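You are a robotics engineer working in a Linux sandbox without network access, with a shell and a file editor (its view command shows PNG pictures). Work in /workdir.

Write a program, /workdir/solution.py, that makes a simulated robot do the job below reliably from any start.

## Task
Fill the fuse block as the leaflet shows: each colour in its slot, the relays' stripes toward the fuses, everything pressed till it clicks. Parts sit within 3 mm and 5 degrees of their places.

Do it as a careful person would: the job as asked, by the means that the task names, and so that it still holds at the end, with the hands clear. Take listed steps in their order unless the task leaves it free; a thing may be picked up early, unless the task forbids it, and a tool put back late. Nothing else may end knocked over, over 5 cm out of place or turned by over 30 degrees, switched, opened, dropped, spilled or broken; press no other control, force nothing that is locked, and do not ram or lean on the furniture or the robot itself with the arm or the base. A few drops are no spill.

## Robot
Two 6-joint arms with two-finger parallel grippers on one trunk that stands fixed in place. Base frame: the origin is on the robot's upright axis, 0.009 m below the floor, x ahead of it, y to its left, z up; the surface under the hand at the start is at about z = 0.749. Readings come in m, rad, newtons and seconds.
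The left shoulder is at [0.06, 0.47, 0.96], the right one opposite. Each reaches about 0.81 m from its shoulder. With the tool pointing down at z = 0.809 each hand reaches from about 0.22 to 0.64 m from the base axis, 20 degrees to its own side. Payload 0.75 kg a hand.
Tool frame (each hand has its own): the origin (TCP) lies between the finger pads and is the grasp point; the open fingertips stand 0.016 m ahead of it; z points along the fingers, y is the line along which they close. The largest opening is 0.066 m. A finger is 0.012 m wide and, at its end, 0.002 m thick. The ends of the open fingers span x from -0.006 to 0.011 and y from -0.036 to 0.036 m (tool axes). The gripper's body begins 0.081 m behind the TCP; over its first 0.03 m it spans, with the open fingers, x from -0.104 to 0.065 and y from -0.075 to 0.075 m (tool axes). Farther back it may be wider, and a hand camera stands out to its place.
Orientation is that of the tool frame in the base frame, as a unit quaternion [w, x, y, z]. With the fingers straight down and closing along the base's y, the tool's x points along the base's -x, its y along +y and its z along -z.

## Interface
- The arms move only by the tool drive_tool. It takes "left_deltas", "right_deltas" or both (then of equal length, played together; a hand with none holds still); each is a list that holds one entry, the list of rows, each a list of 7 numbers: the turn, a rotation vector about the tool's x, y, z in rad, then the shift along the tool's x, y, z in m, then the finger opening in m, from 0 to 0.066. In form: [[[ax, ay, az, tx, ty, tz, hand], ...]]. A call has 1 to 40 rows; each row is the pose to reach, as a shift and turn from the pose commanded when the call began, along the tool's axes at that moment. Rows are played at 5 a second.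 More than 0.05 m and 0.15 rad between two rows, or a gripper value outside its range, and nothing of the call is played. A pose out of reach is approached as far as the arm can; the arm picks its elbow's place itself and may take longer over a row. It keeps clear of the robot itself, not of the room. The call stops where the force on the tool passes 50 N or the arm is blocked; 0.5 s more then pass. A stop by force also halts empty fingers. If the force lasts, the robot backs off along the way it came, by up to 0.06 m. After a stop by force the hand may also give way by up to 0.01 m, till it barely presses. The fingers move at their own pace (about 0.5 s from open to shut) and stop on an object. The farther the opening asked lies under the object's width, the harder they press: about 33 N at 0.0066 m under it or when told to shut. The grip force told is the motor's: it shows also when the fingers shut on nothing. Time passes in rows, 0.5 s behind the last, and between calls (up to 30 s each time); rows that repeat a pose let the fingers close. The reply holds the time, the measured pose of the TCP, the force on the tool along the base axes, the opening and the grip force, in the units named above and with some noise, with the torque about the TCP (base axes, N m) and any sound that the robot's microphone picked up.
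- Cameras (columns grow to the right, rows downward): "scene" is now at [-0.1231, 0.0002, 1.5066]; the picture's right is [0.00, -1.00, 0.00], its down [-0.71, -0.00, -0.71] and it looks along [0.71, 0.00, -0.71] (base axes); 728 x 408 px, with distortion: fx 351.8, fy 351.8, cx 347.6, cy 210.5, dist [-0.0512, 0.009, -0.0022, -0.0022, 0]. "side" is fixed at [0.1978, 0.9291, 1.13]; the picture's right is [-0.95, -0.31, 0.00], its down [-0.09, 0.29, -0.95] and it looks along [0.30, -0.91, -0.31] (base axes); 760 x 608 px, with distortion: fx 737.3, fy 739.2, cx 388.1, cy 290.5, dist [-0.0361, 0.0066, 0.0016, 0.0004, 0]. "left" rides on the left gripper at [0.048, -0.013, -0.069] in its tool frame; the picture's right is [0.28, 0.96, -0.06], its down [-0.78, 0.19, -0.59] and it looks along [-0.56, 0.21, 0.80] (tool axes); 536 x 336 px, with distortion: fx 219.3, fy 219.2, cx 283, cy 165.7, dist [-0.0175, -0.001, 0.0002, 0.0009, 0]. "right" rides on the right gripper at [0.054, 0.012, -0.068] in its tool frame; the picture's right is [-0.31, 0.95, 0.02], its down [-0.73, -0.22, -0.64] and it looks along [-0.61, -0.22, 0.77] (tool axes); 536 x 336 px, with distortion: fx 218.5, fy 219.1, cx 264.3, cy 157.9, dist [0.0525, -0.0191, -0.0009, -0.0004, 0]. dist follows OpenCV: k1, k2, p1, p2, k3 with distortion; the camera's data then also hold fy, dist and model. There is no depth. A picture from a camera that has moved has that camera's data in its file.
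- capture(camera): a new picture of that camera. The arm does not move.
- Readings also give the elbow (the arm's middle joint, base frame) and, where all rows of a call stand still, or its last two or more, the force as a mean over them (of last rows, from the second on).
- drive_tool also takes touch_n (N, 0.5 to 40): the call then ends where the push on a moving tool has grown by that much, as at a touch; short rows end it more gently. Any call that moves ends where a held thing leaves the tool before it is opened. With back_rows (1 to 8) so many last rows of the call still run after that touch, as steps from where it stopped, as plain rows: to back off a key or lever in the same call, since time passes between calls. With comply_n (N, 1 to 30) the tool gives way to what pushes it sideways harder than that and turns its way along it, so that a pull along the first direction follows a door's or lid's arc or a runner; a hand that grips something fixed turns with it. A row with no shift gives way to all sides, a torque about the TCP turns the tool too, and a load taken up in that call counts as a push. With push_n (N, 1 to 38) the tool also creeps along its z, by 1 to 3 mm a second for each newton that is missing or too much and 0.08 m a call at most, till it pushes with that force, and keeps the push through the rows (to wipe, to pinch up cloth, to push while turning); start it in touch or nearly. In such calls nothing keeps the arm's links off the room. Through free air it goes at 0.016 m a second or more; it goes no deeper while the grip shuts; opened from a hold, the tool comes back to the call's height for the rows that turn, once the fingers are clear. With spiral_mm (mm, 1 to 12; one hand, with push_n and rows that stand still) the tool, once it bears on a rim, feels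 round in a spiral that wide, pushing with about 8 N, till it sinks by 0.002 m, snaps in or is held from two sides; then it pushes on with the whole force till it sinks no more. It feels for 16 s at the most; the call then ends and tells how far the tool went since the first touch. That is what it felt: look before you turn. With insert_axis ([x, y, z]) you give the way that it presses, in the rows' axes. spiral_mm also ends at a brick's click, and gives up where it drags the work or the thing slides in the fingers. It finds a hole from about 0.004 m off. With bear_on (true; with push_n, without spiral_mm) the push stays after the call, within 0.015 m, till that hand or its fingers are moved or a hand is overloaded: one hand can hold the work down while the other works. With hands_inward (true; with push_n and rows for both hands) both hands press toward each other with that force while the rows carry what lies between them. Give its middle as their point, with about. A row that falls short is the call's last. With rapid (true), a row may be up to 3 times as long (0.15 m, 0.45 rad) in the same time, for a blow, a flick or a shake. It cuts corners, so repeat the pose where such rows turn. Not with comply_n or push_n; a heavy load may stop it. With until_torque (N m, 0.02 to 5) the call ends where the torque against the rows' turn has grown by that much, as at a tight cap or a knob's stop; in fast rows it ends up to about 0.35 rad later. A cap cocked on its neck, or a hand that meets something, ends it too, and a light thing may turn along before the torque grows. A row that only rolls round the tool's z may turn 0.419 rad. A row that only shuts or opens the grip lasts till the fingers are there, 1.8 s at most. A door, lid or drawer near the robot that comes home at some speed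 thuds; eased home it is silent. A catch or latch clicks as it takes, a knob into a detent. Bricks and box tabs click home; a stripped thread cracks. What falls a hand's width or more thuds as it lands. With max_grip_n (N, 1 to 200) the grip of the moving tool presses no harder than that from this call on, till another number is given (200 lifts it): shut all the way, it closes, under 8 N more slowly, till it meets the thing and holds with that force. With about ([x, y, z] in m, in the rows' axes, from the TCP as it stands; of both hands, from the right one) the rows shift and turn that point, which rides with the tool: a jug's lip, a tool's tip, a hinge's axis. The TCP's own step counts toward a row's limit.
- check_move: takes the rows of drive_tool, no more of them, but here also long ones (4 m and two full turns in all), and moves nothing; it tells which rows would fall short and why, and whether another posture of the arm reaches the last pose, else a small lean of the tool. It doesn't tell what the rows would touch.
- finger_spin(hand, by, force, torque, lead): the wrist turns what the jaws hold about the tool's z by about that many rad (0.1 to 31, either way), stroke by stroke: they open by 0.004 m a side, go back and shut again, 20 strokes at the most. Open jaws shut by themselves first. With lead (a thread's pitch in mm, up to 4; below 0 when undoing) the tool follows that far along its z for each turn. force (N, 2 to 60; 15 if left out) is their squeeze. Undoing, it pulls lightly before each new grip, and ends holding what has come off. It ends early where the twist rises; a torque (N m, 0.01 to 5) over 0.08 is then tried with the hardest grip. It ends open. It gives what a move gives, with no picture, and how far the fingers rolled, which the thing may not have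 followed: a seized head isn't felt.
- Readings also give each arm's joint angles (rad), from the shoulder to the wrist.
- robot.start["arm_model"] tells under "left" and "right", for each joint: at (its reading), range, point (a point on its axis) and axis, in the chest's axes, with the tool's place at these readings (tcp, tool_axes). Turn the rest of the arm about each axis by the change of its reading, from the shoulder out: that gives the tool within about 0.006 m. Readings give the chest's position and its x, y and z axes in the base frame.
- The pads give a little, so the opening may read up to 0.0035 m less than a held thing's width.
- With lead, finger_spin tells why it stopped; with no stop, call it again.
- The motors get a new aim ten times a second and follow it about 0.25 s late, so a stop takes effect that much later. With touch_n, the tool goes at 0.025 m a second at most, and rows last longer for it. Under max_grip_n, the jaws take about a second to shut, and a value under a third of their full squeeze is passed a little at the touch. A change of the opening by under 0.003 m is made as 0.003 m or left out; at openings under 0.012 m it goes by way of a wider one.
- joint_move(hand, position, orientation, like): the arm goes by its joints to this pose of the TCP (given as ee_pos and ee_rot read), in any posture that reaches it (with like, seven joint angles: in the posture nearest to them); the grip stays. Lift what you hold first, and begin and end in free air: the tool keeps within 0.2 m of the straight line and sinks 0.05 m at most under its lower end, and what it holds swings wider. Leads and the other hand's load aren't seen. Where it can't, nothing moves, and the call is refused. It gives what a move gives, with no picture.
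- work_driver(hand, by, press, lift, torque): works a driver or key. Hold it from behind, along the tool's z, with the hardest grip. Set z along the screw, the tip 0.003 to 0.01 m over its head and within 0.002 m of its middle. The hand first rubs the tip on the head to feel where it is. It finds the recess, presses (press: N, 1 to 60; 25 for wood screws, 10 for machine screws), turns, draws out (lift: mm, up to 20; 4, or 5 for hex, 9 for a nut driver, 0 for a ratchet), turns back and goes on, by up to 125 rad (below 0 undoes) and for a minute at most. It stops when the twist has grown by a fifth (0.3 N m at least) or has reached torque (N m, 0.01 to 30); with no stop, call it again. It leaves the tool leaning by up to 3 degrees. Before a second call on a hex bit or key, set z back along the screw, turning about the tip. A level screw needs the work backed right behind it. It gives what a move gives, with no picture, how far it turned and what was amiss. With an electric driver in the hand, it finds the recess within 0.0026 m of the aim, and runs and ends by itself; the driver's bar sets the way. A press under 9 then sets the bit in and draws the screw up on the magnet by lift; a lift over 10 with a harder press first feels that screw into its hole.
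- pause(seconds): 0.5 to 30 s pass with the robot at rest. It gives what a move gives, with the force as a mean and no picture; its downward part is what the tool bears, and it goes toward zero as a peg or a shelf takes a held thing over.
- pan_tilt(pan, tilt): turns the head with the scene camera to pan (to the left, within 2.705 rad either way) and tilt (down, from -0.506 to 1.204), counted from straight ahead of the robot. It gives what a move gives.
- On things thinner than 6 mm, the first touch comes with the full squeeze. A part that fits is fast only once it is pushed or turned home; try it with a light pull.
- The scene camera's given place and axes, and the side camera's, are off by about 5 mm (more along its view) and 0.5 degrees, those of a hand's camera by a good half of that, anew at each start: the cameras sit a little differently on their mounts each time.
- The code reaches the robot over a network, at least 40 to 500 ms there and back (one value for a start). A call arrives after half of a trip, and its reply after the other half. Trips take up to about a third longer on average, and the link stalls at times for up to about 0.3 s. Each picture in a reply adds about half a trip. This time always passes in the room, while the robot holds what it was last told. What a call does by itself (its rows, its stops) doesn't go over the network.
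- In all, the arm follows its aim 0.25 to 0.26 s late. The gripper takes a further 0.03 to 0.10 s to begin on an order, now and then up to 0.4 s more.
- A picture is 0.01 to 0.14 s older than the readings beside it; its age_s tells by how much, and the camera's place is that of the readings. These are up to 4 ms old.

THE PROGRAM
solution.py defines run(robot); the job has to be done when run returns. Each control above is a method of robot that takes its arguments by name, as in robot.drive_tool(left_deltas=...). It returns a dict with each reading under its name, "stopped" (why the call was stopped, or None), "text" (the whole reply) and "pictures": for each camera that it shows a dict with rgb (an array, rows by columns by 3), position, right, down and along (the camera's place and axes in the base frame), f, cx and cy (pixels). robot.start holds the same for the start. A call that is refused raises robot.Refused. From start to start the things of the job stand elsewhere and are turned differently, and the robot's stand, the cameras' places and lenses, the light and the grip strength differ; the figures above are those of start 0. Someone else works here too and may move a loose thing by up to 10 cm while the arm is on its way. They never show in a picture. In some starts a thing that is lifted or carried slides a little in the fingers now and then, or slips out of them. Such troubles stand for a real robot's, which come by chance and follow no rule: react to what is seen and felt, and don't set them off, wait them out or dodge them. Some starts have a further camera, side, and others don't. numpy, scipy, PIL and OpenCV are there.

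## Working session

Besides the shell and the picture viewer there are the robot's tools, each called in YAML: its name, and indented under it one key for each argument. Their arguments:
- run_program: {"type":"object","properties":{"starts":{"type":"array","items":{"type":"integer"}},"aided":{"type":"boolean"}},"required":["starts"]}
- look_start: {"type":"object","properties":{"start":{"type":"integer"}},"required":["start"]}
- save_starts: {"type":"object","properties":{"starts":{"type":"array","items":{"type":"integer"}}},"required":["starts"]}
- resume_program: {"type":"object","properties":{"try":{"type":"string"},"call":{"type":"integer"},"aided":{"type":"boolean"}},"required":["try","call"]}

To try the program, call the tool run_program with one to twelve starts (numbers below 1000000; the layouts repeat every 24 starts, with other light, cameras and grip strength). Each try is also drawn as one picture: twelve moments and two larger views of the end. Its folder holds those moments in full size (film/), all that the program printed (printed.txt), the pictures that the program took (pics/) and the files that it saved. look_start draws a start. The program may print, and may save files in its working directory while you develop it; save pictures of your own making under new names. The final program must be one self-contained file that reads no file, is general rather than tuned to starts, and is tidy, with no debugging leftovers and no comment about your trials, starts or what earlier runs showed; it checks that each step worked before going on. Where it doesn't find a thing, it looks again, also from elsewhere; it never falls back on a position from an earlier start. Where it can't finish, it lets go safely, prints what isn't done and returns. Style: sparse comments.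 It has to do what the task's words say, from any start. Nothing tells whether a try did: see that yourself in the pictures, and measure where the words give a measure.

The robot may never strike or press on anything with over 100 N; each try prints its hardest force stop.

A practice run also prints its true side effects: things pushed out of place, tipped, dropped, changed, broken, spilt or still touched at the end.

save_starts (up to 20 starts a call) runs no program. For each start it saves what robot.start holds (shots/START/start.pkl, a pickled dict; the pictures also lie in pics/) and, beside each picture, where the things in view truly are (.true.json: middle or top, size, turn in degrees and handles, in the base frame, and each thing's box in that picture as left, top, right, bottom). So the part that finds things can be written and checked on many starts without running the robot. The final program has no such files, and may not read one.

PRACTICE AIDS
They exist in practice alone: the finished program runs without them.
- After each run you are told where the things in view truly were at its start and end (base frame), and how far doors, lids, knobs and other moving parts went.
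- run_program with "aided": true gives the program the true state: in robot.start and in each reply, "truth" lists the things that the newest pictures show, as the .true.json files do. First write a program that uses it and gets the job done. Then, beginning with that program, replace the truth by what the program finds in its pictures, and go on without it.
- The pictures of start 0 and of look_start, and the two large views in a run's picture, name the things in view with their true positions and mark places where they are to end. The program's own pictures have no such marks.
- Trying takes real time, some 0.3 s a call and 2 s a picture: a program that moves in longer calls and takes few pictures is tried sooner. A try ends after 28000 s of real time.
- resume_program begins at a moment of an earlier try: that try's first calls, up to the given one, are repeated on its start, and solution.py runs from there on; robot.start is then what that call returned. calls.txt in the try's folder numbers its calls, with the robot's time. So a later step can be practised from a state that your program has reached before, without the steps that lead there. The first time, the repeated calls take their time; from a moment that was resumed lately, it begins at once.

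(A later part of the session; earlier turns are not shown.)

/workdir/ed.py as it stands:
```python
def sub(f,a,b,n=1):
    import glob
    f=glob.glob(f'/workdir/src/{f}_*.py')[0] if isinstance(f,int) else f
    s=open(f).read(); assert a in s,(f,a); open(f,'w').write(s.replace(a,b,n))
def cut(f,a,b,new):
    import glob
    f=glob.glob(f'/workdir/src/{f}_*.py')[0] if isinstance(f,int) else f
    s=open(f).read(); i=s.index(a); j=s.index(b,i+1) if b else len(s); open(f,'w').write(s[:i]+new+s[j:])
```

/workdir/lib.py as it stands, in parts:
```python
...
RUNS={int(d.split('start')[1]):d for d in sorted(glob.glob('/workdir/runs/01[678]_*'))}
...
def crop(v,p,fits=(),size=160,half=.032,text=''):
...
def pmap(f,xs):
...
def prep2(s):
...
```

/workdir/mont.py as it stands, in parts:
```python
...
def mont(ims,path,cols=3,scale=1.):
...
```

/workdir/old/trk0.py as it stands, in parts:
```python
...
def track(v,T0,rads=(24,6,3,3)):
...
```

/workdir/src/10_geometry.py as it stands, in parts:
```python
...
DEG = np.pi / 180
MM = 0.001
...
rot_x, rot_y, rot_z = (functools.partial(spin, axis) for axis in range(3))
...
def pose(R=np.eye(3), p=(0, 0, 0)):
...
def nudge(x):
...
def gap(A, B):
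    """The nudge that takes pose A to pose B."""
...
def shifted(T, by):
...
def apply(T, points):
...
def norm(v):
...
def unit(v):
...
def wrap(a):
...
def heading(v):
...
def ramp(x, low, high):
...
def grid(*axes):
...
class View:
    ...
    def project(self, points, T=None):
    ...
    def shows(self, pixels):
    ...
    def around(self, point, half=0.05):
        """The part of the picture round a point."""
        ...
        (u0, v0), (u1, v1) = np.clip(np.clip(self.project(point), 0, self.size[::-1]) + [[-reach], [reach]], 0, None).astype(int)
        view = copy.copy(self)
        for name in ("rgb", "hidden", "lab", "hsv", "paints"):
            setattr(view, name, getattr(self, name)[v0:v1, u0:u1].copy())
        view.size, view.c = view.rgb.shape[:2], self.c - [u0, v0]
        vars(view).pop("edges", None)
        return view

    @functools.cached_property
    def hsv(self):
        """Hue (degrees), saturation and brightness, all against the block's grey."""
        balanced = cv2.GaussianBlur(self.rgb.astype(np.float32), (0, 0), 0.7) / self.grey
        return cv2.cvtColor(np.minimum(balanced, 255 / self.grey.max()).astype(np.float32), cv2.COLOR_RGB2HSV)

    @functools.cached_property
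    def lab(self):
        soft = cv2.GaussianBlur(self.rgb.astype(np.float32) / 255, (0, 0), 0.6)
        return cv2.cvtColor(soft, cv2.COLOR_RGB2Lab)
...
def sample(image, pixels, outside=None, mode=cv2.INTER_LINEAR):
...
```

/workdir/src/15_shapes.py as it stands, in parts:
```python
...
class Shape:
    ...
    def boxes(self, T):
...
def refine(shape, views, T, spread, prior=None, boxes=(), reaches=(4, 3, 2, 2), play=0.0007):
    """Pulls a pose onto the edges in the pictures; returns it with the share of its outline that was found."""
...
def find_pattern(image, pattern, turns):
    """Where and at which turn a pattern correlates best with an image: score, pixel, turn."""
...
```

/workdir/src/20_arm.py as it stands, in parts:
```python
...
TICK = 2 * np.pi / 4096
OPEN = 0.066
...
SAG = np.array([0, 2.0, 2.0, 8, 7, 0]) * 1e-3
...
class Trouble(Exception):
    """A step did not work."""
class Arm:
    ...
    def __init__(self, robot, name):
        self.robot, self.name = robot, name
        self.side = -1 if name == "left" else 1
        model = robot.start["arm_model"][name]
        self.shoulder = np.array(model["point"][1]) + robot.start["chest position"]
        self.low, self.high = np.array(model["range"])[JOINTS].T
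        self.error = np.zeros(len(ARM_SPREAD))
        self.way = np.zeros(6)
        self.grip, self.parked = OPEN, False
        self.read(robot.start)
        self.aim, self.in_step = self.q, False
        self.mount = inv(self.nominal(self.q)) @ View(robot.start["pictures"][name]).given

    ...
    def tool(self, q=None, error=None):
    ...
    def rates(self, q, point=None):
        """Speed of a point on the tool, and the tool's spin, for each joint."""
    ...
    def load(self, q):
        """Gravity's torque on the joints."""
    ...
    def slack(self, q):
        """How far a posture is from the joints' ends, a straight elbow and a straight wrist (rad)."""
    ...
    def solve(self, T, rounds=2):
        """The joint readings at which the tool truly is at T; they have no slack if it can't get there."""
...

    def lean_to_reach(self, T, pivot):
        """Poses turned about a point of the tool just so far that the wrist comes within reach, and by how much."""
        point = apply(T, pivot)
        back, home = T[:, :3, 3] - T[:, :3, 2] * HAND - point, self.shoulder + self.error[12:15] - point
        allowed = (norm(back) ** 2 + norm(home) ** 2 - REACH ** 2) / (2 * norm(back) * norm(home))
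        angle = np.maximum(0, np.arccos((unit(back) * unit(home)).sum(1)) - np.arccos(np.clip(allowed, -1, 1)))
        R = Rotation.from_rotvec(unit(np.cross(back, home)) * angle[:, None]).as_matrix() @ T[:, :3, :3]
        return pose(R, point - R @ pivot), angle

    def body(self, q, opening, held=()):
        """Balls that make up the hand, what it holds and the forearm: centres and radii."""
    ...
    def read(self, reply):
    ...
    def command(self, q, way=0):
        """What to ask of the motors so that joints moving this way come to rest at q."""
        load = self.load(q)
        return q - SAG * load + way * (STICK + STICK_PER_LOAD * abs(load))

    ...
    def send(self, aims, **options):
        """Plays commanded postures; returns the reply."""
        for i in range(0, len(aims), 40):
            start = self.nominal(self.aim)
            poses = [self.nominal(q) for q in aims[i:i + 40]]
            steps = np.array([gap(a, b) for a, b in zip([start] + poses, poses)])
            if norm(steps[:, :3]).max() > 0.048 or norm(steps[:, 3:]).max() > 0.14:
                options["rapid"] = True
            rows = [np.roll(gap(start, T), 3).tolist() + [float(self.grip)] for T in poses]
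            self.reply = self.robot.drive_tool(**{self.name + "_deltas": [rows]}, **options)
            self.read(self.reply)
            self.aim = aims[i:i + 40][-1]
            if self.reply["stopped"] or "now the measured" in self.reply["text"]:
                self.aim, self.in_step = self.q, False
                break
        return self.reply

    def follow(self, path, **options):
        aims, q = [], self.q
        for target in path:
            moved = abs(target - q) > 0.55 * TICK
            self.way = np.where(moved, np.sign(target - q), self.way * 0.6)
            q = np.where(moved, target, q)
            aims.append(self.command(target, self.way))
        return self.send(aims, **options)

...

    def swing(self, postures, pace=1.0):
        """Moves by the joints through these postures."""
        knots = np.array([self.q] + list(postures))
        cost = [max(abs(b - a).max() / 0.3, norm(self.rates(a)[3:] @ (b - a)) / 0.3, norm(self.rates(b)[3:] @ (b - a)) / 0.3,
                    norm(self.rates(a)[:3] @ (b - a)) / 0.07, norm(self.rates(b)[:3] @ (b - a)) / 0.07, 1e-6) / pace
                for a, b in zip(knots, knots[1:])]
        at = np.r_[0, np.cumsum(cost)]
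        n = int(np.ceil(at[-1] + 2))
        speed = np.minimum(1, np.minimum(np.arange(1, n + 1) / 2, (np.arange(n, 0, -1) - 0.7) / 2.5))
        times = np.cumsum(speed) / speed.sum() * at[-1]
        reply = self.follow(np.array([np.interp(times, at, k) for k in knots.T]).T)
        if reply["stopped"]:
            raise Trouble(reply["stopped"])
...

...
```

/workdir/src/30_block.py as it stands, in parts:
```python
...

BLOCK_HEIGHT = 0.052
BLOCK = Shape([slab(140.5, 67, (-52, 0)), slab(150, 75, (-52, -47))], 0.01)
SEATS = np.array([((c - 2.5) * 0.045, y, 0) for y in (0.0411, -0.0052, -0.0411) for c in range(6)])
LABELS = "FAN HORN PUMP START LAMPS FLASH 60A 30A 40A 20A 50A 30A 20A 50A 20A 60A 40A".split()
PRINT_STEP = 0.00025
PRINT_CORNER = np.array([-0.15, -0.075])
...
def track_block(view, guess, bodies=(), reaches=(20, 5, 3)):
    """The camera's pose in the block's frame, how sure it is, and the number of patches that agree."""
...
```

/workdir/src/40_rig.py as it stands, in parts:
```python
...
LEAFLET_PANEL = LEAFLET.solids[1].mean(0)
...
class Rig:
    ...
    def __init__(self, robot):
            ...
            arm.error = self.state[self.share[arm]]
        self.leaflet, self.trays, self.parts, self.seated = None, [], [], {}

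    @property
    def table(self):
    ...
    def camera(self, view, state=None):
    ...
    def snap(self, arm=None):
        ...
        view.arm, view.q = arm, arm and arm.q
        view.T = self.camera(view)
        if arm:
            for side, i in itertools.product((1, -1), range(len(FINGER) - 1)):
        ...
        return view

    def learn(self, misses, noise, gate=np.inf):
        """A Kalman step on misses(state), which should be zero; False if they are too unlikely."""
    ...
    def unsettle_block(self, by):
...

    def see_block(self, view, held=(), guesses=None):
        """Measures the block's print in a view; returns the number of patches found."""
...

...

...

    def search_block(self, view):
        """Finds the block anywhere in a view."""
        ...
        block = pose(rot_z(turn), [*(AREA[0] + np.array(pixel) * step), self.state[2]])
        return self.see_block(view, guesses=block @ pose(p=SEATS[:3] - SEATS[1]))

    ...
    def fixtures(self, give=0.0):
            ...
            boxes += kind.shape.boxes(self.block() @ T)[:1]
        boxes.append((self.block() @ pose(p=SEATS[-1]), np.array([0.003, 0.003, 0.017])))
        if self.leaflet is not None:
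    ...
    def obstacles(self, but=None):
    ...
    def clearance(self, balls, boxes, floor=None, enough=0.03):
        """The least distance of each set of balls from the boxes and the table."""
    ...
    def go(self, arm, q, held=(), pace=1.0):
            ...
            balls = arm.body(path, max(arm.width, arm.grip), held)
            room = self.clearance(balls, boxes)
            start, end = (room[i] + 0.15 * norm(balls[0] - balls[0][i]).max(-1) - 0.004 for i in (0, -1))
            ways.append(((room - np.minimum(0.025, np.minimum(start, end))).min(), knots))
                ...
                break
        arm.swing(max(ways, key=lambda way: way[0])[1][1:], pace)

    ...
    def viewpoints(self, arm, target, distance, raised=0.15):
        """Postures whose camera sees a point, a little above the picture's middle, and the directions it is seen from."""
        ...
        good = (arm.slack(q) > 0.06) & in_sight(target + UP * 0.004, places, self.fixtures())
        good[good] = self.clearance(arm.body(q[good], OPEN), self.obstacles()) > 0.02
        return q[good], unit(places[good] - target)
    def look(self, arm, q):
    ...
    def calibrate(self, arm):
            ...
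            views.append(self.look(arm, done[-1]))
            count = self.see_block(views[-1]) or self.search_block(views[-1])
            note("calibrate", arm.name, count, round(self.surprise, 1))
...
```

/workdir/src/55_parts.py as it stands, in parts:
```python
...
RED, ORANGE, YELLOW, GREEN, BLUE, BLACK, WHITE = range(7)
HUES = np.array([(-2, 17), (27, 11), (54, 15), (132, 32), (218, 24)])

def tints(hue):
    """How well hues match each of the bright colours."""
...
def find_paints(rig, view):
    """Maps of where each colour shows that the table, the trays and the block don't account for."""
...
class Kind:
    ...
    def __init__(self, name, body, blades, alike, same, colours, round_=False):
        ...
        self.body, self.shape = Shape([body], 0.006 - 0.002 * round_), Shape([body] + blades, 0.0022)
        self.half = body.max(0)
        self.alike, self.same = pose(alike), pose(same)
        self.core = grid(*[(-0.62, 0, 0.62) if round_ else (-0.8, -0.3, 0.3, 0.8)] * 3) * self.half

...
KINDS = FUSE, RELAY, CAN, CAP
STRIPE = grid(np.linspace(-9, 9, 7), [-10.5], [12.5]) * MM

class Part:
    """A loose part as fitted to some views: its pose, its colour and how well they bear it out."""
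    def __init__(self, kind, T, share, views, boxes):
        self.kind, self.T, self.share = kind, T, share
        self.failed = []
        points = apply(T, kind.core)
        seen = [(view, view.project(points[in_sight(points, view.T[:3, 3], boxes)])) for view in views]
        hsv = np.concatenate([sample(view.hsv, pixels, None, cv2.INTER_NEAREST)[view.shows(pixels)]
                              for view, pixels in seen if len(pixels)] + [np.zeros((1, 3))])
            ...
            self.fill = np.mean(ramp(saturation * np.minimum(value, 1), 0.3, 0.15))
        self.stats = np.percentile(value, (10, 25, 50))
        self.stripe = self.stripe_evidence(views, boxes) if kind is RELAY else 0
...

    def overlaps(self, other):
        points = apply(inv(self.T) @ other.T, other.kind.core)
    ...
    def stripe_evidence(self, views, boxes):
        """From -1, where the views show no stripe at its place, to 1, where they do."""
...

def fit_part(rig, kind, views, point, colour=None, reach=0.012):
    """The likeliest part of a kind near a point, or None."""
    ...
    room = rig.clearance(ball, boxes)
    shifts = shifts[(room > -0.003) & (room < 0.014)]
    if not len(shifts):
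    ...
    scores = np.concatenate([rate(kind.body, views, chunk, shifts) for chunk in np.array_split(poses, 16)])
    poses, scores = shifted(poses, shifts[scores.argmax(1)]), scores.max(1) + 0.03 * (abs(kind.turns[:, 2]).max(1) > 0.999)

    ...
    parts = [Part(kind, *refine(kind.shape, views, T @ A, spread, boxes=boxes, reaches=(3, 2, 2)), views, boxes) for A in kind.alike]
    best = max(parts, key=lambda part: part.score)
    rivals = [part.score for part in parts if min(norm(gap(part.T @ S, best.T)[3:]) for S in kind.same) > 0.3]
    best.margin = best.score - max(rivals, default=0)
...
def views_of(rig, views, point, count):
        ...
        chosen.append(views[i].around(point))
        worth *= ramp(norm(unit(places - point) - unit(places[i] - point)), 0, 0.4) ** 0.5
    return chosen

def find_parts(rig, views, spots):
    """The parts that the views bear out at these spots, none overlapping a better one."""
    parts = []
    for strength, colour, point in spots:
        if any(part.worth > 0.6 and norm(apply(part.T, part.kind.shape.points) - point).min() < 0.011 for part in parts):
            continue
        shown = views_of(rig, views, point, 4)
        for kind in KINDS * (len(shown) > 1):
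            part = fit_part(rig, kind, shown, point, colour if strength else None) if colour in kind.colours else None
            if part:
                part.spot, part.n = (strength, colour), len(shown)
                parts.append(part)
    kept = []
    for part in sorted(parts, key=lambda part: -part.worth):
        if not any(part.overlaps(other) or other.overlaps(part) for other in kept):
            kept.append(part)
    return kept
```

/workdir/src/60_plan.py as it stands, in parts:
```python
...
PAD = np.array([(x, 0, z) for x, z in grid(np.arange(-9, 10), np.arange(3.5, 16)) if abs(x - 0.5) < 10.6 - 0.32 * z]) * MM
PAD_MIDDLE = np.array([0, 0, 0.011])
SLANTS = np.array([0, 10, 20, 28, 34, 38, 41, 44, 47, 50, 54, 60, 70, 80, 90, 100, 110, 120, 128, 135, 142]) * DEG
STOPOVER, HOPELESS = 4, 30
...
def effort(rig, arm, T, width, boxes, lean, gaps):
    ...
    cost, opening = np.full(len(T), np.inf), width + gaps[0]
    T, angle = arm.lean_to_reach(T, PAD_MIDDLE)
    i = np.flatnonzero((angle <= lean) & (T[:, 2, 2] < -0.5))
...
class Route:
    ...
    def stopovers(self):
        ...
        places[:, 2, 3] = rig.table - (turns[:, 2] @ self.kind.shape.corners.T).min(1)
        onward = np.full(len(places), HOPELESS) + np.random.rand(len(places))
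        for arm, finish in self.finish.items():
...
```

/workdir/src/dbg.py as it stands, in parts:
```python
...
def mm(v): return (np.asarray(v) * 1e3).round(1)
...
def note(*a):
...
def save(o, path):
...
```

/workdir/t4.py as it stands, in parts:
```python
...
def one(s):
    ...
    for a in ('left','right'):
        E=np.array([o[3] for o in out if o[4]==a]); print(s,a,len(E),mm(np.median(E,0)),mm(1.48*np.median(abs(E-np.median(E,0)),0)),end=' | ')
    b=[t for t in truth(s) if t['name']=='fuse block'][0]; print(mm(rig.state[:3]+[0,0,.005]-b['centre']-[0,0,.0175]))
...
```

```bash
cd /workdir && python3 - <<'EOF'
from ed import *
cut(55,"    poses, scores = shifted(poses, shifts[scores.argmax(1)])","    best = max(parts",'''    poses = shifted(poses, shifts[scores.argmax(1)])[np.argsort(-scores.max(1))]
    square = abs(poses[:, 2, :3]).max(1) > 0.999

    bodies = []
    for spread, starts in ((LEVEL, poses[square][:4]), (LOOSE, np.r_[poses[square][:2], poses[~square][:4]])):
        for T, share in (refine(kind.body, views, T, spread, boxes=boxes) for T in starts):
            propped = rig.clearance((apply(T, kind.body.points), np.zeros(len(kind.body.points))), boxes, 0) < 0.006
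            bodies.append((share - (0 if spread is LEVEL else 0.04 if propped else 0.12), T, spread))
    share, T, spread = max(bodies, key=lambda body: body[0])
    if share < 0.3:
        return None
    parts = [Part(kind, *refine(kind.shape, views, T @ A, spread, boxes=boxes, reaches=(3, 2, 2)), views, boxes) for A in kind.alike]
    for part in parts * (known is not None):
        part.score += 0.03 * kind.agree(part.T, known)
''')
sub(55,"if min(norm(gap(part.T @ S, best.T)[3:]) for S in kind.same) > 0.3]","if not kind.agree(part.T, best.T)]")
sub(55,"colour=None, reach=0.012):","colour=None, reach=0.012, known=None):")
sub(55,"    @functools.cached_property\n    def turns","""    def agree(self, A, B):
        return np.trace((inv(B) @ A @ self.same)[:, :3, :3], 0, 1, 2).max() > 2.91

    @functools.cached_property
    def turns""")
sub(55,"STRIPE = ","LEVEL, LOOSE = [0.004] * 3 + [0.004, 0.004, 0.2], [0.004] * 3 + [0.2] * 3\nSTRIPE = ")
sub(55,"        worth *= ramp(norm(unit(places - point) - unit(places[i] - point)), 0, 0.4) ** 0.5","        worth *= ramp(norm(unit(places - point) - unit(places[i] - point)), 0.01, 0.4) ** 0.5")
sub(55,"        self.stats = np.percentile(value, (10, 25, 50))","        self.stats = hsv")
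sub(60,"np.full(len(places), HOPELESS) + np.random.rand(len(places))","HOPELESS + 3 * turns[:, 0, 2] + np.random.rand(len(places))")
EOF
cat > t1.py <<'EOF'
exec(open('lib.py').read())
KN={'blade fuse':FUSE,'cube relay':RELAY,'flasher can':CAN}
def one(s):
    D,rig=prep2(s); out=[]
    for t,vs in D['close']:
        p=np.array(t['centre']); k=KN.get(t['name'],CAP)
        for v in vs: find_paints(rig,v)
        vs=[v.around(p) for v in vs]
        c=np.argmax(sum(sample(v.paints,v.project(p+k.core*.5)).mean(0) for v in vs)[:5]) if k in (FUSE,CAP) else None
        P=fit_part(rig,k,vs,p,c)
        if not P: print(s,'none',t['name'],p); continue
        o={FUSE:CAP,CAP:FUSE,RELAY:CAN,CAN:RELAY}[k]
        P.other=fit_part(rig,o,vs,p,c) if k is not FUSE or P.colour==RED else None
        P.t=t; P.ims=[crop(v,p,[(k.shape,P.T)],128,text=f'{s} {P.share:.2f} {P.margin:.2f}') for v in vs]; out.append(P)
    save(out,f'cache/close{s}.pkl')
pmap(one,eval(sys.argv[1]) if sys.argv[1:] else sorted(RUNS))
EOF
time python3 t1.py
cat > t12.py <<'EOF'
exec(open('lib.py').read())
A=[(s,P) for s in sorted(RUNS) for P in load(f'cache/close{s}.pkl')]; ims=[]
print(len(A))
for s,P in A:
    dt=abs(np.arccos(P.T[2,2])/DEG-P.t['tilt']); o=P.other.worth if P.other else 0
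    if dt>6 or P.worth<.55 or o>P.worth-.05: print(s,P.kind.name,P.t['centre'],P.t['tilt'],round(dt),np.round([P.share,P.worth,P.fill,P.margin,o],2)); ims+=P.ims
mont(ims,'v/a.png',12)
for s in sorted(RUNS):
    r=[]
    for s2,P in A:
        if s2==s and P.kind is FUSE:
            h,sa,v=P.stats.T; w=ramp(sa,.4,.7)*v**2; z=(w*np.exp(1j*h*DEG)).sum(); hh=np.angle(z)/DEG
            if -60<hh<90: r.append((round(hh),'ROYGB'[P.colour]))
    print(s,*[f'{a}{b}' for a,b in sorted(r)],'|',*sorted(round(float(np.percentile(P.stats[:,2],25)),2) for s2,P in A if s2==s and P.kind is RELAY))
EOF
python3 t12.py
```

```text
3 none cube relay [ 0.735 -0.292  0.749]
360
0 fuse [0.406, 0.209, 0.758] 90 13 [0.66 0.66 0.91 0.12 0.  ]
1 relay [0.513, -0.245, 0.767] 28 28 [0.72 0.77 0.93 0.17 0.41]
2 can [0.247, -0.403, 0.763] 90 0 [0.79 0.79 0.79 0.06 0.79]
2 relay [0.347, -0.286, 0.762] 90 18 [0.6  0.67 0.97 0.15 0.49]
4 fuse [0.63, 0.111, 0.756] 99 9 [0.78 0.78 0.75 0.12 0.  ]
5 fuse [0.499, 0.378, 0.743] 100 9 [0.75 0.75 0.33 0.22 0.  ]
5 fuse [0.499, 0.378, 0.743] 100 10 [0.72 0.63 0.25 0.19 0.  ]
6 relay [0.417, -0.378, 0.761] 90 10 [0.45 0.45 0.83 0.05 0.39]
7 relay [0.403, 0.374, 0.766] 90 0 [0.53 0.53 0.96 0.03 0.41]
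14 fuse [0.486, 0.114, 0.739] 99 9 [0.81 0.81 0.81 0.22 0.  ]
14 fuse [0.731, 0.282, 0.736] 90 0 [0.79 0.29 0.05 0.33 0.  ]
16 relay [0.532, -0.327, 0.759] 90 0 [0.33 0.38 0.79 0.02 0.45]
16 relay [0.598, -0.325, 0.759] 90 0 [0.48 0.41 0.85 0.   0.46]
17 relay [0.443, 0.423, 0.766] 0 1 [0.5  0.4  0.91 0.   0.49]
18 can [0.709, -0.184, 0.755] 90 0 [0.77 0.77 0.84 0.03 0.73]
19 fuse [0.702, 0.365, 0.736] 90 0 [0.29 0.17 0.24 0.01 0.  ]
20 relay [0.424, -0.234, 0.772] 0 0 [0.59 0.53 0.92 0.02 0.43]
22 fuse [0.677, 0.218, 0.755] 85 16 [0.67 0.67 0.58 0.06 0.  ]
34 fuse [0.606, 0.042, 0.741] 90 0 [0.91 0.54 0.11 0.35 0.  ]
34 fuse [0.403, 0.119, 0.744] 100 10 [0.68 0.68 0.68 0.14 0.  ]
34 relay [0.589, -0.469, 0.756] 108 84 [0.71 0.72 0.79 0.   0.43]
0 6R 8R 34O 52Y 55Y 57Y | 0.4 0.47 0.53 1.6 1.84
1 -5R -4R 24O 47Y 53Y 54Y | 0.18 0.27 0.36 1.52 1.58
2 0R 1R 34O 47Y 50Y 52Y | 0.24 0.32 0.43 1.28 1.48
3 6R 6R 29O 52Y 53Y 55Y | 0.15 0.25 0.44 1.29
4 6R 6R 32O 51Y 55Y 57Y | 0.21 0.37 0.39 1.38 1.49
5 2R 3R 29O 52Y 52Y 55Y | 0.2 0.26 0.26 1.27 1.5
6 2R 2R 25O 50Y 52Y 54Y | 0.18 0.28 0.47 1.48 1.58
7 3R 5R 29O 50Y 55Y 55Y | 0.33 0.37 0.61 0.98 1.74
8 -6R -5R 30O 43Y 48Y 49Y | 0.16 0.25 0.48 1.14 1.15
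9 4R 5R 31O 51Y 52Y 55Y | 0.24 0.36 0.41 1.27 1.42
11 4R 4R 30O 50Y 54Y 54Y | 0.15 0.19 0.3 1.39 1.4
12 3R 26O 30O 47Y 47Y 50Y 52Y | 0.21 0.38 1.06 2.15
13 -4R -3R 31O 47Y 52Y 53Y | 0.21 0.27 0.37 0.37 1.67
14 12R 12R 34O 55Y 57Y 61Y | 0.22 0.36 0.36 1.36 1.46
15 -4R -3R 30O 49Y 50Y 52Y | 0.3 0.34 0.36 1.16 1.22
16 3R 8R 31O 56Y 58Y 59Y | 0.25 0.28 0.48 1.37 1.47
17 10R 11R 36O 56Y 58Y 60Y | 0.2 0.2 0.34 0.4 1.18 1.33
18 7R 7R 29O 53Y 54Y 55Y | 0.25 0.35 0.37 0.42 1.63
19 -3R 4R 40Y 46Y 51Y 57Y | 0.2 0.24 0.34 1.28 1.43
20 5R 5R 31O 52Y 55Y 55Y | 0.11 0.16 0.21 0.37 0.74 1.15
21 1R 2R 30O 50Y 57Y 57Y | 0.34 0.34 0.38 1.09 1.09
22 0R 0R 29O 52Y 55Y 55Y | 0.24 0.28 0.3 1.54 1.73
23 2R 2R 27O 51Y 56Y 56Y | 0.22 0.35 0.36 1.57 1.61
34 7R 8R 30O 54Y 59Y 61Y | 0.31 0.33 0.41 1.66 1.83
real	5m12.057s
user	9m57.044s
sys	0m10.677s
```

View /workdir/v/a.png

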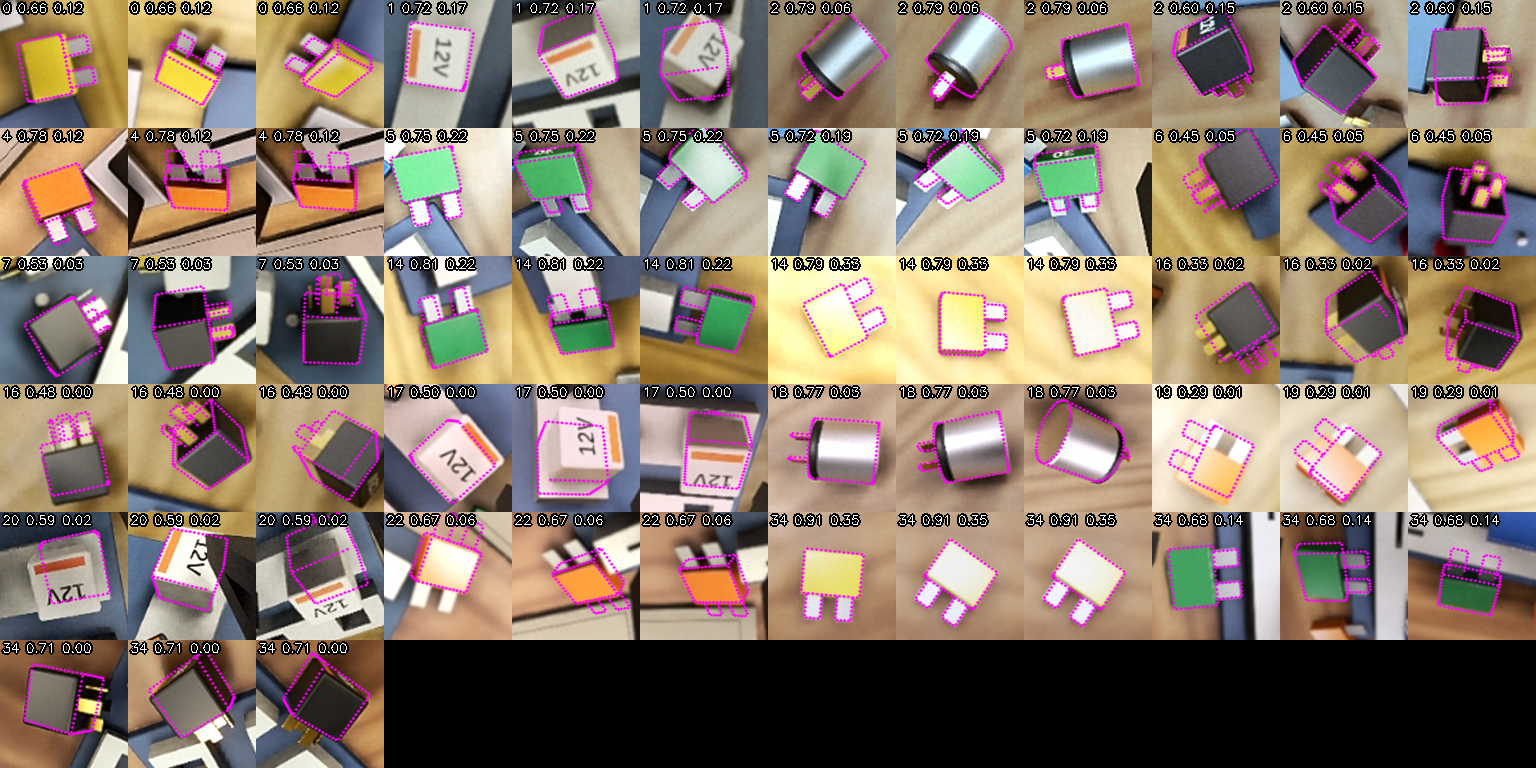

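```bash
cd /workdir && python3 - <<'EOF'
from ed import *
cut(55,"    bodies = []\n    for spread, starts","    best = max(parts",'''    parts = []
    for spread, starts in ((LEVEL, poses[square][:5]), (LOOSE, np.r_[poses[square][:2], poses[~square][:4]])):
        bodies = sorted((refine(kind.body, views, T, spread, boxes=boxes) for T in starts), key=lambda body: -body[1])
        tries = np.concatenate([T @ kind.alike for T, _ in bodies[:3 if kind is FUSE else 1]])
        for T in tries[apply(tries, kind.shape.corners)[..., 2].min(1) > rig.table - 0.009] if bodies[0][1] > 0.33 else ():
            T, share = refine(kind.shape, views, T, spread, boxes=boxes, reaches=(3, 2, 2))
            if spread is LOOSE:
                points = apply(T, kind.shape.points)
                share -= 0.015 if rig.clearance((points, np.zeros(len(points))), boxes, 0) < 0.006 else 0.1
            parts.append(Part(kind, T, share, views, boxes))
            parts[-1].score += 0.03 * (known is not None and kind.agree(T, known))
    if not parts:
        return None
''')
cut(55,"        hsv = np.concatenate([sample(view.hsv","    def overlaps",'''        patches = [sample(view.hsv, pixels, None, cv2.INTER_NEAREST)[view.shows(pixels)] for view, pixels in seen if len(pixels)]
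        patches = [patch.T for patch in patches if len(patch) > 5] + [np.array([[300], [0.35], [1]])]
        hue, saturation, value = np.concatenate(patches, 1)
        if kind in (FUSE, CAP):
            self.hue = np.angle(ramp(saturation, 0.4, 0.8) * np.minimum(value, 1.5) ** 2 @ np.exp(1j * hue * DEG)) / DEG
            self.colour = min(kind.colours, key=lambda colour: abs(wrap((self.hue - PART_HUES[colour]) * DEG)))
            fills = [np.mean(np.maximum(tints(h)[:, self.colour] * ramp(s, 0.3, 0.65), 0.5 * ramp(s, 0.6, 0.7))) for h, s, _ in patches]
            self.fill = ramp(max(fills), 0.1, 0.4)
        else:
            self.colour = BLACK if kind is RELAY and np.percentile(value, 25) < 0.78 else WHITE
            self.fill = ramp(np.mean(ramp(saturation * np.minimum(value, 1), 0.3, 0.15)), 0.3, 0.7)
        self.stripe = self.stripe_evidence(views, boxes) if kind is RELAY else 0
        self.score = share + 0.15 * self.stripe + 0.1 * (kind is CAN)
        self.worth = self.score - 0.5 * (1 - self.fill)

''')
sub(55,"HUES = np.array","PART_HUES = 5, 30, 52, 132, 218\nHUES = np.array")
sub('t12.py',"h,sa,v=P.stats.T; w=ramp(sa,.4,.7)*v**2; z=(w*np.exp(1j*h*DEG)).sum(); hh=np.angle(z)/DEG","hh=P.hue")
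sub('t12.py',",'|',*sorted(round(float(np.percentile(P.stats[:,2],25)),2) for s2,P in A if s2==s and P.kind is RELAY))",",end=' | ')")
EOF
(time python3 t1.py; python3 t12.py) > o1.txt 2>&1 &
sleep 1; echo started
```

```text
started
```

```bash
cd /workdir && sleep 420; cat o1.txt
```

```text
3 none cube relay [ 0.735 -0.292  0.749]

real	6m39.914s
user	12m53.468s
sys	0m8.622s
360
1 relay [0.513, -0.245, 0.767] 28 28 [0.72 0.77 1.   0.17 0.51]
2 relay [0.347, -0.286, 0.762] 90 18 [0.59 0.65 1.   0.16 0.5 ]
4 fuse [0.63, 0.111, 0.756] 99 9 [0.78 0.78 1.   0.03 0.  ]
6 relay [0.417, -0.378, 0.761] 90 10 [0.43 0.43 1.   0.06 0.51]
7 relay [0.403, 0.374, 0.766] 90 4 [0.58 0.58 1.   0.05 0.54]
11 relay [0.58, -0.153, 0.776] 0 16 [0.71 0.78 1.   0.2  0.54]
14 fuse [0.731, 0.282, 0.736] 90 0 [0.82 0.35 0.06 0.36 0.  ]
16 relay [0.532, -0.327, 0.759] 90 0 [0.33 0.38 1.   0.07 0.55]
16 relay [0.598, -0.325, 0.759] 90 0 [0.48 0.41 1.   0.   0.56]
17 relay [0.443, 0.423, 0.766] 0 10 [0.45 0.41 1.   0.   0.59]
19 fuse [0.702, 0.365, 0.736] 90 0 [0.29 0.29 1.   0.01 0.  ]
20 relay [0.424, -0.234, 0.772] 0 0 [0.59 0.53 1.   0.02 0.53]
22 fuse [0.677, 0.218, 0.755] 85 16 [0.66 0.66 1.   0.06 0.  ]
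0 6R 8R 34O 51Y 55Y 57Y | 1 -5R -4R 23O 46Y 52Y 53Y | 2 0R 1R 33O 46Y 50Y 51Y | 3 6R 6R 28O 52Y 52Y 55Y | 4 5R 6R 32O 49Y 54Y 56Y | 5 2R 3R 29O 51Y 51Y 54Y | 6 2R 2R 24O 49Y 52Y 53Y | 7 3R 5R 29O 50Y 53Y 55Y | 8 -6R -5R 29O 43Y 48Y 49Y | 9 4R 4R 30O 50Y 50Y 54Y | 11 4R 4R 29O 49Y 53Y 54Y | 12 3R 26O 29O 46Y 47Y 50Y 52Y | 13 -4R -3R 31O 46Y 51Y 52Y | 14 12R 12R 33O 54Y 56Y 61Y | 15 -4R -3R 30O 49Y 50Y 51Y | 16 3R 8R 30O 56Y 58Y 59Y | 17 10R 11R 35O 56Y 58Y 59Y | 18 7R 7R 29O 52Y 54Y 54Y | 19 -4R 4R 40O 46Y 50Y 57Y | 20 4R 5R 30O 51Y 54Y 55Y | 21 1R 2R 29O 50Y 56Y 56Y | 22 0R 0R 28O 50Y 54Y 54Y | 23 2R 2R 26O 50Y 56Y 56Y | 34 7R 8R 29O 51Y 59Y 61Y | 
```

View /workdir/v/a.png

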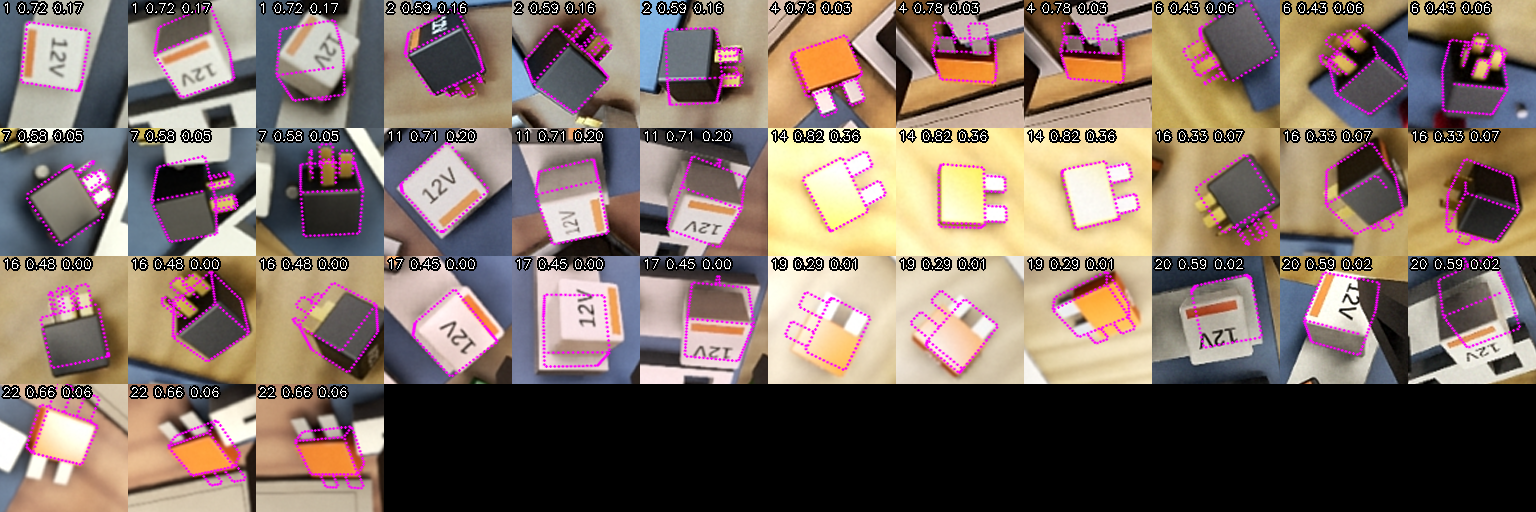

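```bash
cd /workdir && python3 - <<'EOF'
from ed import *
sub(55,"(room > -0.003) & (room < 0.014)","(room > -0.006) & (room < 0.014)")
# --- arm
sub(20,"        self.way = np.zeros(6)\n        self.grip, self.parked = OPEN, False","        self.way, self.trim = np.zeros(6), np.zeros(6)\n        self.grip, self.parked, self.clicked = OPEN, False, False")
sub(20,"return q - SAG * load + way","return q + self.trim - SAG * load + way")
sub(20,"            self.aim = aims[i:i + 40][-1]\n","            self.aim = aims[i:i + 40][-1]\n            self.clicked |= any(sound in self.reply[\"text\"] for sound in (\"snap\", \"click\"))\n")
cut(20,"    def follow(self, path","    def swing",'''    def follow(self, path, push=0.0, **options):
        """Plays postures to be reached, with a downward push on top (N)."""
        aims, q = [], self.q
        for target in path:
            moved = abs(target - q) > 0.55 * TICK
            self.way = np.where(moved, np.sign(target - q), self.way * 0.6)
            q = np.where(moved, target, q)
            aims.append(self.command(target, self.way) - push * self.rates(target)[2] / STIFFNESS)
        return self.send(aims, **options)

    def posture(self, T):
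        """The joint readings for a pose, leaning it into reach."""
        q = self.solve(self.lean_to_reach(T.reshape(-1, 4, 4))[0].reshape(T.shape))
        if self.slack(q).min() < 0:
            raise Trouble("out of reach")
        return q

    def line(self, T, step=0.012, **options):
        """Moves the tool straight to T."""
        start = self.tool()
        x = gap(start, T)
        n = int(np.ceil(max(norm(x[:3]), norm(x[3:]) * 0.15) / step * 1.5)) + 1
        path = self.posture(np.array([start @ nudge(x * np.sin(np.pi / 2 * (i + 1) / n)) for i in range(n)]))
        if abs(path[-1] - self.q).max() > 2:
            raise Trouble("the wrist would have to flip")
        return self.follow(path, **options)

    def settle(self, T, tolerance=0.0006, tries=4, step=0.012):
        """Moves to T and takes out what the joints fall short by."""
        T = self.tool(self.posture(T))
        for _ in range(tries):
            self.line(T, step)
            T = pose(self.tool()[:3, :3], T[:3, 3])
            miss = T[:3, 3] - self.tool()[:3, 3]
            note("    settle", mm(miss))
            if norm(miss * [1, 1, 0.5]) < tolerance:
                break
            self.trim = self.trim + 0.4 * np.linalg.pinv(self.rates(self.q)[:3], 0.05) @ np.clip(miss, -0.004, 0.004)

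    def relax(self):
        """Takes the push off."""
        self.way = np.zeros(6)
        self.follow([self.q])

''')
sub(20,"        knots = np.array([self.q] + list(postures))\n","        knots, self.trim = np.array([self.q] + list(postures)), np.zeros(6)\n")
sub(20,"def lean_to_reach(self, T, pivot):\n        \"\"\"Poses turned about a point of the tool just","def lean_to_reach(self, T):\n        \"\"\"Poses turned about the pads just")
sub(20,"apply(T, pivot)","apply(T, PAD_MIDDLE)")
sub(20,"R @ pivot","R @ PAD_MIDDLE")
sub(60,"PAD_MIDDLE = np.array([0, 0, 0.011])\n","")
sub(60,"lean_to_reach(T, PAD_MIDDLE)","lean_to_reach(T)")
sub(20,"SAG = ","STIFFNESS = np.array([150, 215, 236, 65, 70, 30])\nPAD_MIDDLE = np.array([0, 0, 0.011])\nSAG = ")
# --- rig
sub(40,"= None, [], [], {}\n","= None, [], [], {}\n        self.greys = collections.defaultdict(list)\n")
sub(40,"        view.T = self.camera(view)\n        if arm:","        view.T, view.grey = self.camera(view), np.median(self.greys[arm] or [view.grey], 0)\n        if arm:")
cut(40,"    def see_block(","    def search_block",'''    def see_block(self, view, held=(), guess=None):
        """Measures the block's print in a view; returns the number of patches found, none if the block has moved."""
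        bodies = [apply(T, kind.shape.solids[0]) for kind, T in self.seated.values()]
        guesses = [self.block()] if guess is None else guess @ pose(p=SEATS[[1, 0, 2]] - SEATS[1])
        tracks = [(track_block(view, inv(block) @ view.T, bodies + [apply(inv(block), body) for body in held]), block)
                  for block in guesses]
        (T, noise, count), block = max(tracks, key=lambda track: track[0][2])
        if not count:
            return 0
        noise = noise + np.diag([0.0003] * 3 + [0.0015] * 3) ** 2

        def misses(state):
            return gap(self.block(state) @ T, self.camera(view, state))

        self.unsettle_block(0.0002)
        if not self.learn(misses, noise, 30):
            if guess is None or count < 6:
                return 0
            self.state[[0, 1, 3]] = *block[:2, 3], heading(block[:3, 0])
            self.unsettle_block(0.03)
            self.learn(misses, noise)
        view.T = self.camera(view)
        if count > 12 and not self.seated and not held:
            pixels = view.project(apply(self.block(), BARE_TOP))
            self.greys[view.arm].append(np.median(sample(view.rgb, pixels)[view.shows(pixels)], 0))
        return count

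''')
sub(40,"self.see_block(view, guesses=block @ pose(p=SEATS[:3] - SEATS[1]))","self.see_block(view, guess=block)")
sub(40,"count = self.see_block(views[-1]) or","count = self.see_block(views[-1], guess=self.block()) or")
sub(30,"PRINT_STEP = ","BARE_TOP = grid((-90, -45, 0, 45, 90), (-60, -50, -40, -25, -5, 10, 40, 60), [0]) * MM\nPRINT_STEP = ")
sub(40,"            room = self.clearance(balls, boxes)\n","            room = self.clearance(balls, boxes, self.table + 0.035)\n")
sub(40,"self.clearance(arm.body(q[good], OPEN), self.obstacles()) > 0.02","self.clearance(arm.body(q[good], OPEN), self.obstacles(), self.table + (0.01 if self.trays else 0.04)) > 0.012")
sub(40,'''        arm.swing(max(ways''','''        if max(way[0] for way in ways) < -0.005:
            note("    tight way", mm(max(way[0] for way in ways)))
        arm.swing(max(ways''')
sub(55,"        self.failed = []\n","        self.failed, self.checked = [], False\n")
sub(55,"                part.spot, part.n = (strength, colour), len(shown)\n","")
sub(55,"            if part:\n","            if part and part.worth > 0.42:\n")
sub(55,"def find_parts(rig, views, spots):\n    \"\"\"The parts that the views bear out at these spots, none overlapping a better one.\"\"\"\n    parts = []","def find_parts(rig, views, spots, known=()):\n    \"\"\"The known parts and those that the views bear out at these spots, none overlapping a better one.\"\"\"\n    parts = list(known)")
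sub(55,"        self.half = body.max(0)\n","        self.half = body.max(0)\n        self.travel = -self.shape.corners[:, 2].min() - self.half[2] if blades else STUD_HEIGHT\n")
sub(30,"BLOCK_HEIGHT = 0.052\n","BLOCK_HEIGHT, STUD_HEIGHT = 0.052, 0.017\n")
sub(40,"        boxes.append((self.block() @ pose(p=SEATS[-1]), np.array([0.003, 0.003, 0.017])))","        boxes.append((self.block() @ pose(p=SEATS[-1]), np.array([0.003, 0.003, STUD_HEIGHT])))")
EOF
cat > src/58_leaflet.py <<'EOF'


# ---------------------------------------------------------------- the leaflet

SOCKETS = [RELAY] * 5 + [CAN] + [FUSE] * 11 + [CAP]


def read_panel(view, leaflet):
    """The colour of each seat in the leaflet's view from above, or None if it isn't plain."""
    step = 0.0005
    xs, ys = np.arange(-0.11, 0.11, step), np.arange(-0.075, 0.075, step)
    pixels = view.project(apply(leaflet, LEAFLET_PANEL + grid([0], ys, xs)[:, ::-1])).reshape(len(ys), len(xs), 2)
    sheet, seen = sample(view.rgb, pixels).astype(np.float32), view.shows(pixels)
    light = np.where(seen, sheet.max(2) / np.percentile(sheet, 80) - 0.6, 0).astype(np.float32)
    fits = []
    for scale in np.arange(0.33, 0.48, 0.015) / step:
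        X, Y = np.meshgrid(*(np.arange(-round(half * scale), round(half * scale) + 1) / scale for half in (0.165, 0.09)))
        pattern = np.where((abs(X) < 0.145) & (abs(Y) < 0.071), -1, 1).astype(np.float32)
        for (x, y, _), kind in zip(SEATS, SOCKETS):
            pattern[(abs(X - x) < kind.half[0]) & (abs(Y - y) < kind.half[1])] = 0 if kind is RELAY else 3
        fits.append((*find_pattern(light, pattern / norm(pattern.ravel()), np.arange(-6, 7, 2) * DEG), scale))
    _, centre, turn, scale = max(fits)

    def patch(points):
        pixels = centre + (points @ rot_z(turn).T)[:, :2] * scale
        return sample(sheet, pixels)[sample(np.uint8(seen), pixels, 0) > 0]

    paper = np.median(patch(grid(np.arange(-0.14, 0.15, 0.01), (-0.087, 0.087), [0])), 0)
    colours = []
    for seat, kind in zip(SEATS, SOCKETS):
        rgb = patch(seat + grid(np.arange(-8, 9), np.arange(-8, 9), [0]) * MM) / paper
        if len(rgb) < 150:
            return None
        if kind in (RELAY, CAN):
            colours.append(WHITE if np.median(rgb) > 0.6 else BLACK if np.median(rgb) < 0.45 else None)
        else:
            strongest = rgb[np.argsort(np.ptp(rgb, axis=1))[-50:]].mean(0)
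            hue, saturation, _ = cv2.cvtColor(np.float32([[strongest]]), cv2.COLOR_RGB2HSV)[0, 0]
            colours.append(int(abs(wrap((hue - PRINT_HUES) * DEG)).argmin()) if saturation > 0.35 else None)
            HH.append(round(hue))
    return colours if all(colour in kind.colours for colour, kind in zip(colours, SOCKETS)) else None


def read_leaflet(rig):
    for distance, arm in itertools.product((0.16, 0.2, 0.24), rig.arms[::-1]):
        q, sight = rig.viewpoints(arm, apply(rig.leaflet, LEAFLET_PANEL + [0, 0, 0.01]), distance, 0.4)
        if len(q):
            view = rig.look(arm, q[np.argmax(sight @ rig.leaflet[:3, 2] - 0.02 * abs(q - arm.q).max(1))])
            colours = read_panel(view, rig.leaflet)
            if colours:
                return colours
    raise Trouble("the leaflet could not be read")
EOF
sed -i 's/^SOCKETS = .*/&\nPRINT_HUES = np.array([-2, 21, 48, 132, 218])/' src/58_leaflet.py
cat > t9.py <<'EOF'
exec(open('lib.py').read())
for s in sorted(RUNS):
    D,rig=prep2(s)
    for v in D['leaf']:
        HH=[]; c=read_panel(v,rig.leaflet); print(s,c==[5,6,5,5,6,6,4,3,1,2,0,3,2,0,2,4,1,0] or c,sorted(h for h in (np.array(HH)+90)%360-90 if h<90).__repr__().replace('np.int64','').replace('(','').replace(')',''),end=' ')
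EOF
python3 t9.py
```

```text
0 True [7, 7, 7, 22, 22, 51, 52, 52] 1 True [3, 4, 4, 16, 16, 44, 44, 45] 2 None [] 3 True [3, 3, 3, 19, 19, 50, 50, 50] 4 True [-1, 0, 0, 15, 16, 46, 46, 47] 5 True [1, 2, 2, 18, 18, 48, 48, 48] 6 True [-6, -4, -4, 10, 10, 42, 42, 42] 7 True [-5, -3, -3, 11, 11, 42, 43, 43] 7 True [-3, -1, 0, 13, 14, 44, 44, 45] 8 True [-2, -1, -1, 15, 16, 47, 47, 47] 9 True [-3, -3, -2, 12, 13, 43, 44, 44] 11 True [5, 5, 6, 18, 18, 46, 46, 46] 11 None [10, 11, 11, 22, 23, 49, 50, 50] 12 True [-2, -1, -1, 13, 14, 43, 43, 44] 12 True [-1, 0, 0, 14, 14, 45, 45, 45] 13 [5, 6, 5, 5, 6, 6, 4, 3, 0, 2, 0, 3, 2, 0, 2, 4, 1, 0] [-8, -7, -7, 9, 10, 41, 42, 42] 13 True [-9, -8, -8, 10, 10, 43, 43, 44] 14 True [5, 5, 6, 19, 19, 48, 48, 49] 15 None [] 15 True [2, 2, 3, 18, 19, 48, 48, 48] 16 True [-2, -1, -1, 16, 17, 48, 48, 48] 16 True [8, 9, 9, 23, 23, 52, 53, 53] 17 True [9, 9, 9, 23, 24, 52, 52, 52] 18 True [8, 8, 8, 20, 21, 47, 48, 49] 18 True [2, 3, 3, 17, 17, 45, 47, 47] 19 True [-1, 0, 0, 17, 17, 49, 49, 49] 19 True [-4, -4, -4, 14, 15, 46, 47, 47] 20 True [2, 3, 4, 18, 18, 47, 48, 48] 21 True [1, 1, 1, 17, 17, 48, 48, 48] 21 True [-2, -1, 0, 15, 15, 46, 46, 47] 22 None [] 23 True [-4, -3, -3, 14, 14, 44, 45, 46] 34 True [-1, 0, 0, 13, 14, 43, 43, 43] 
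```

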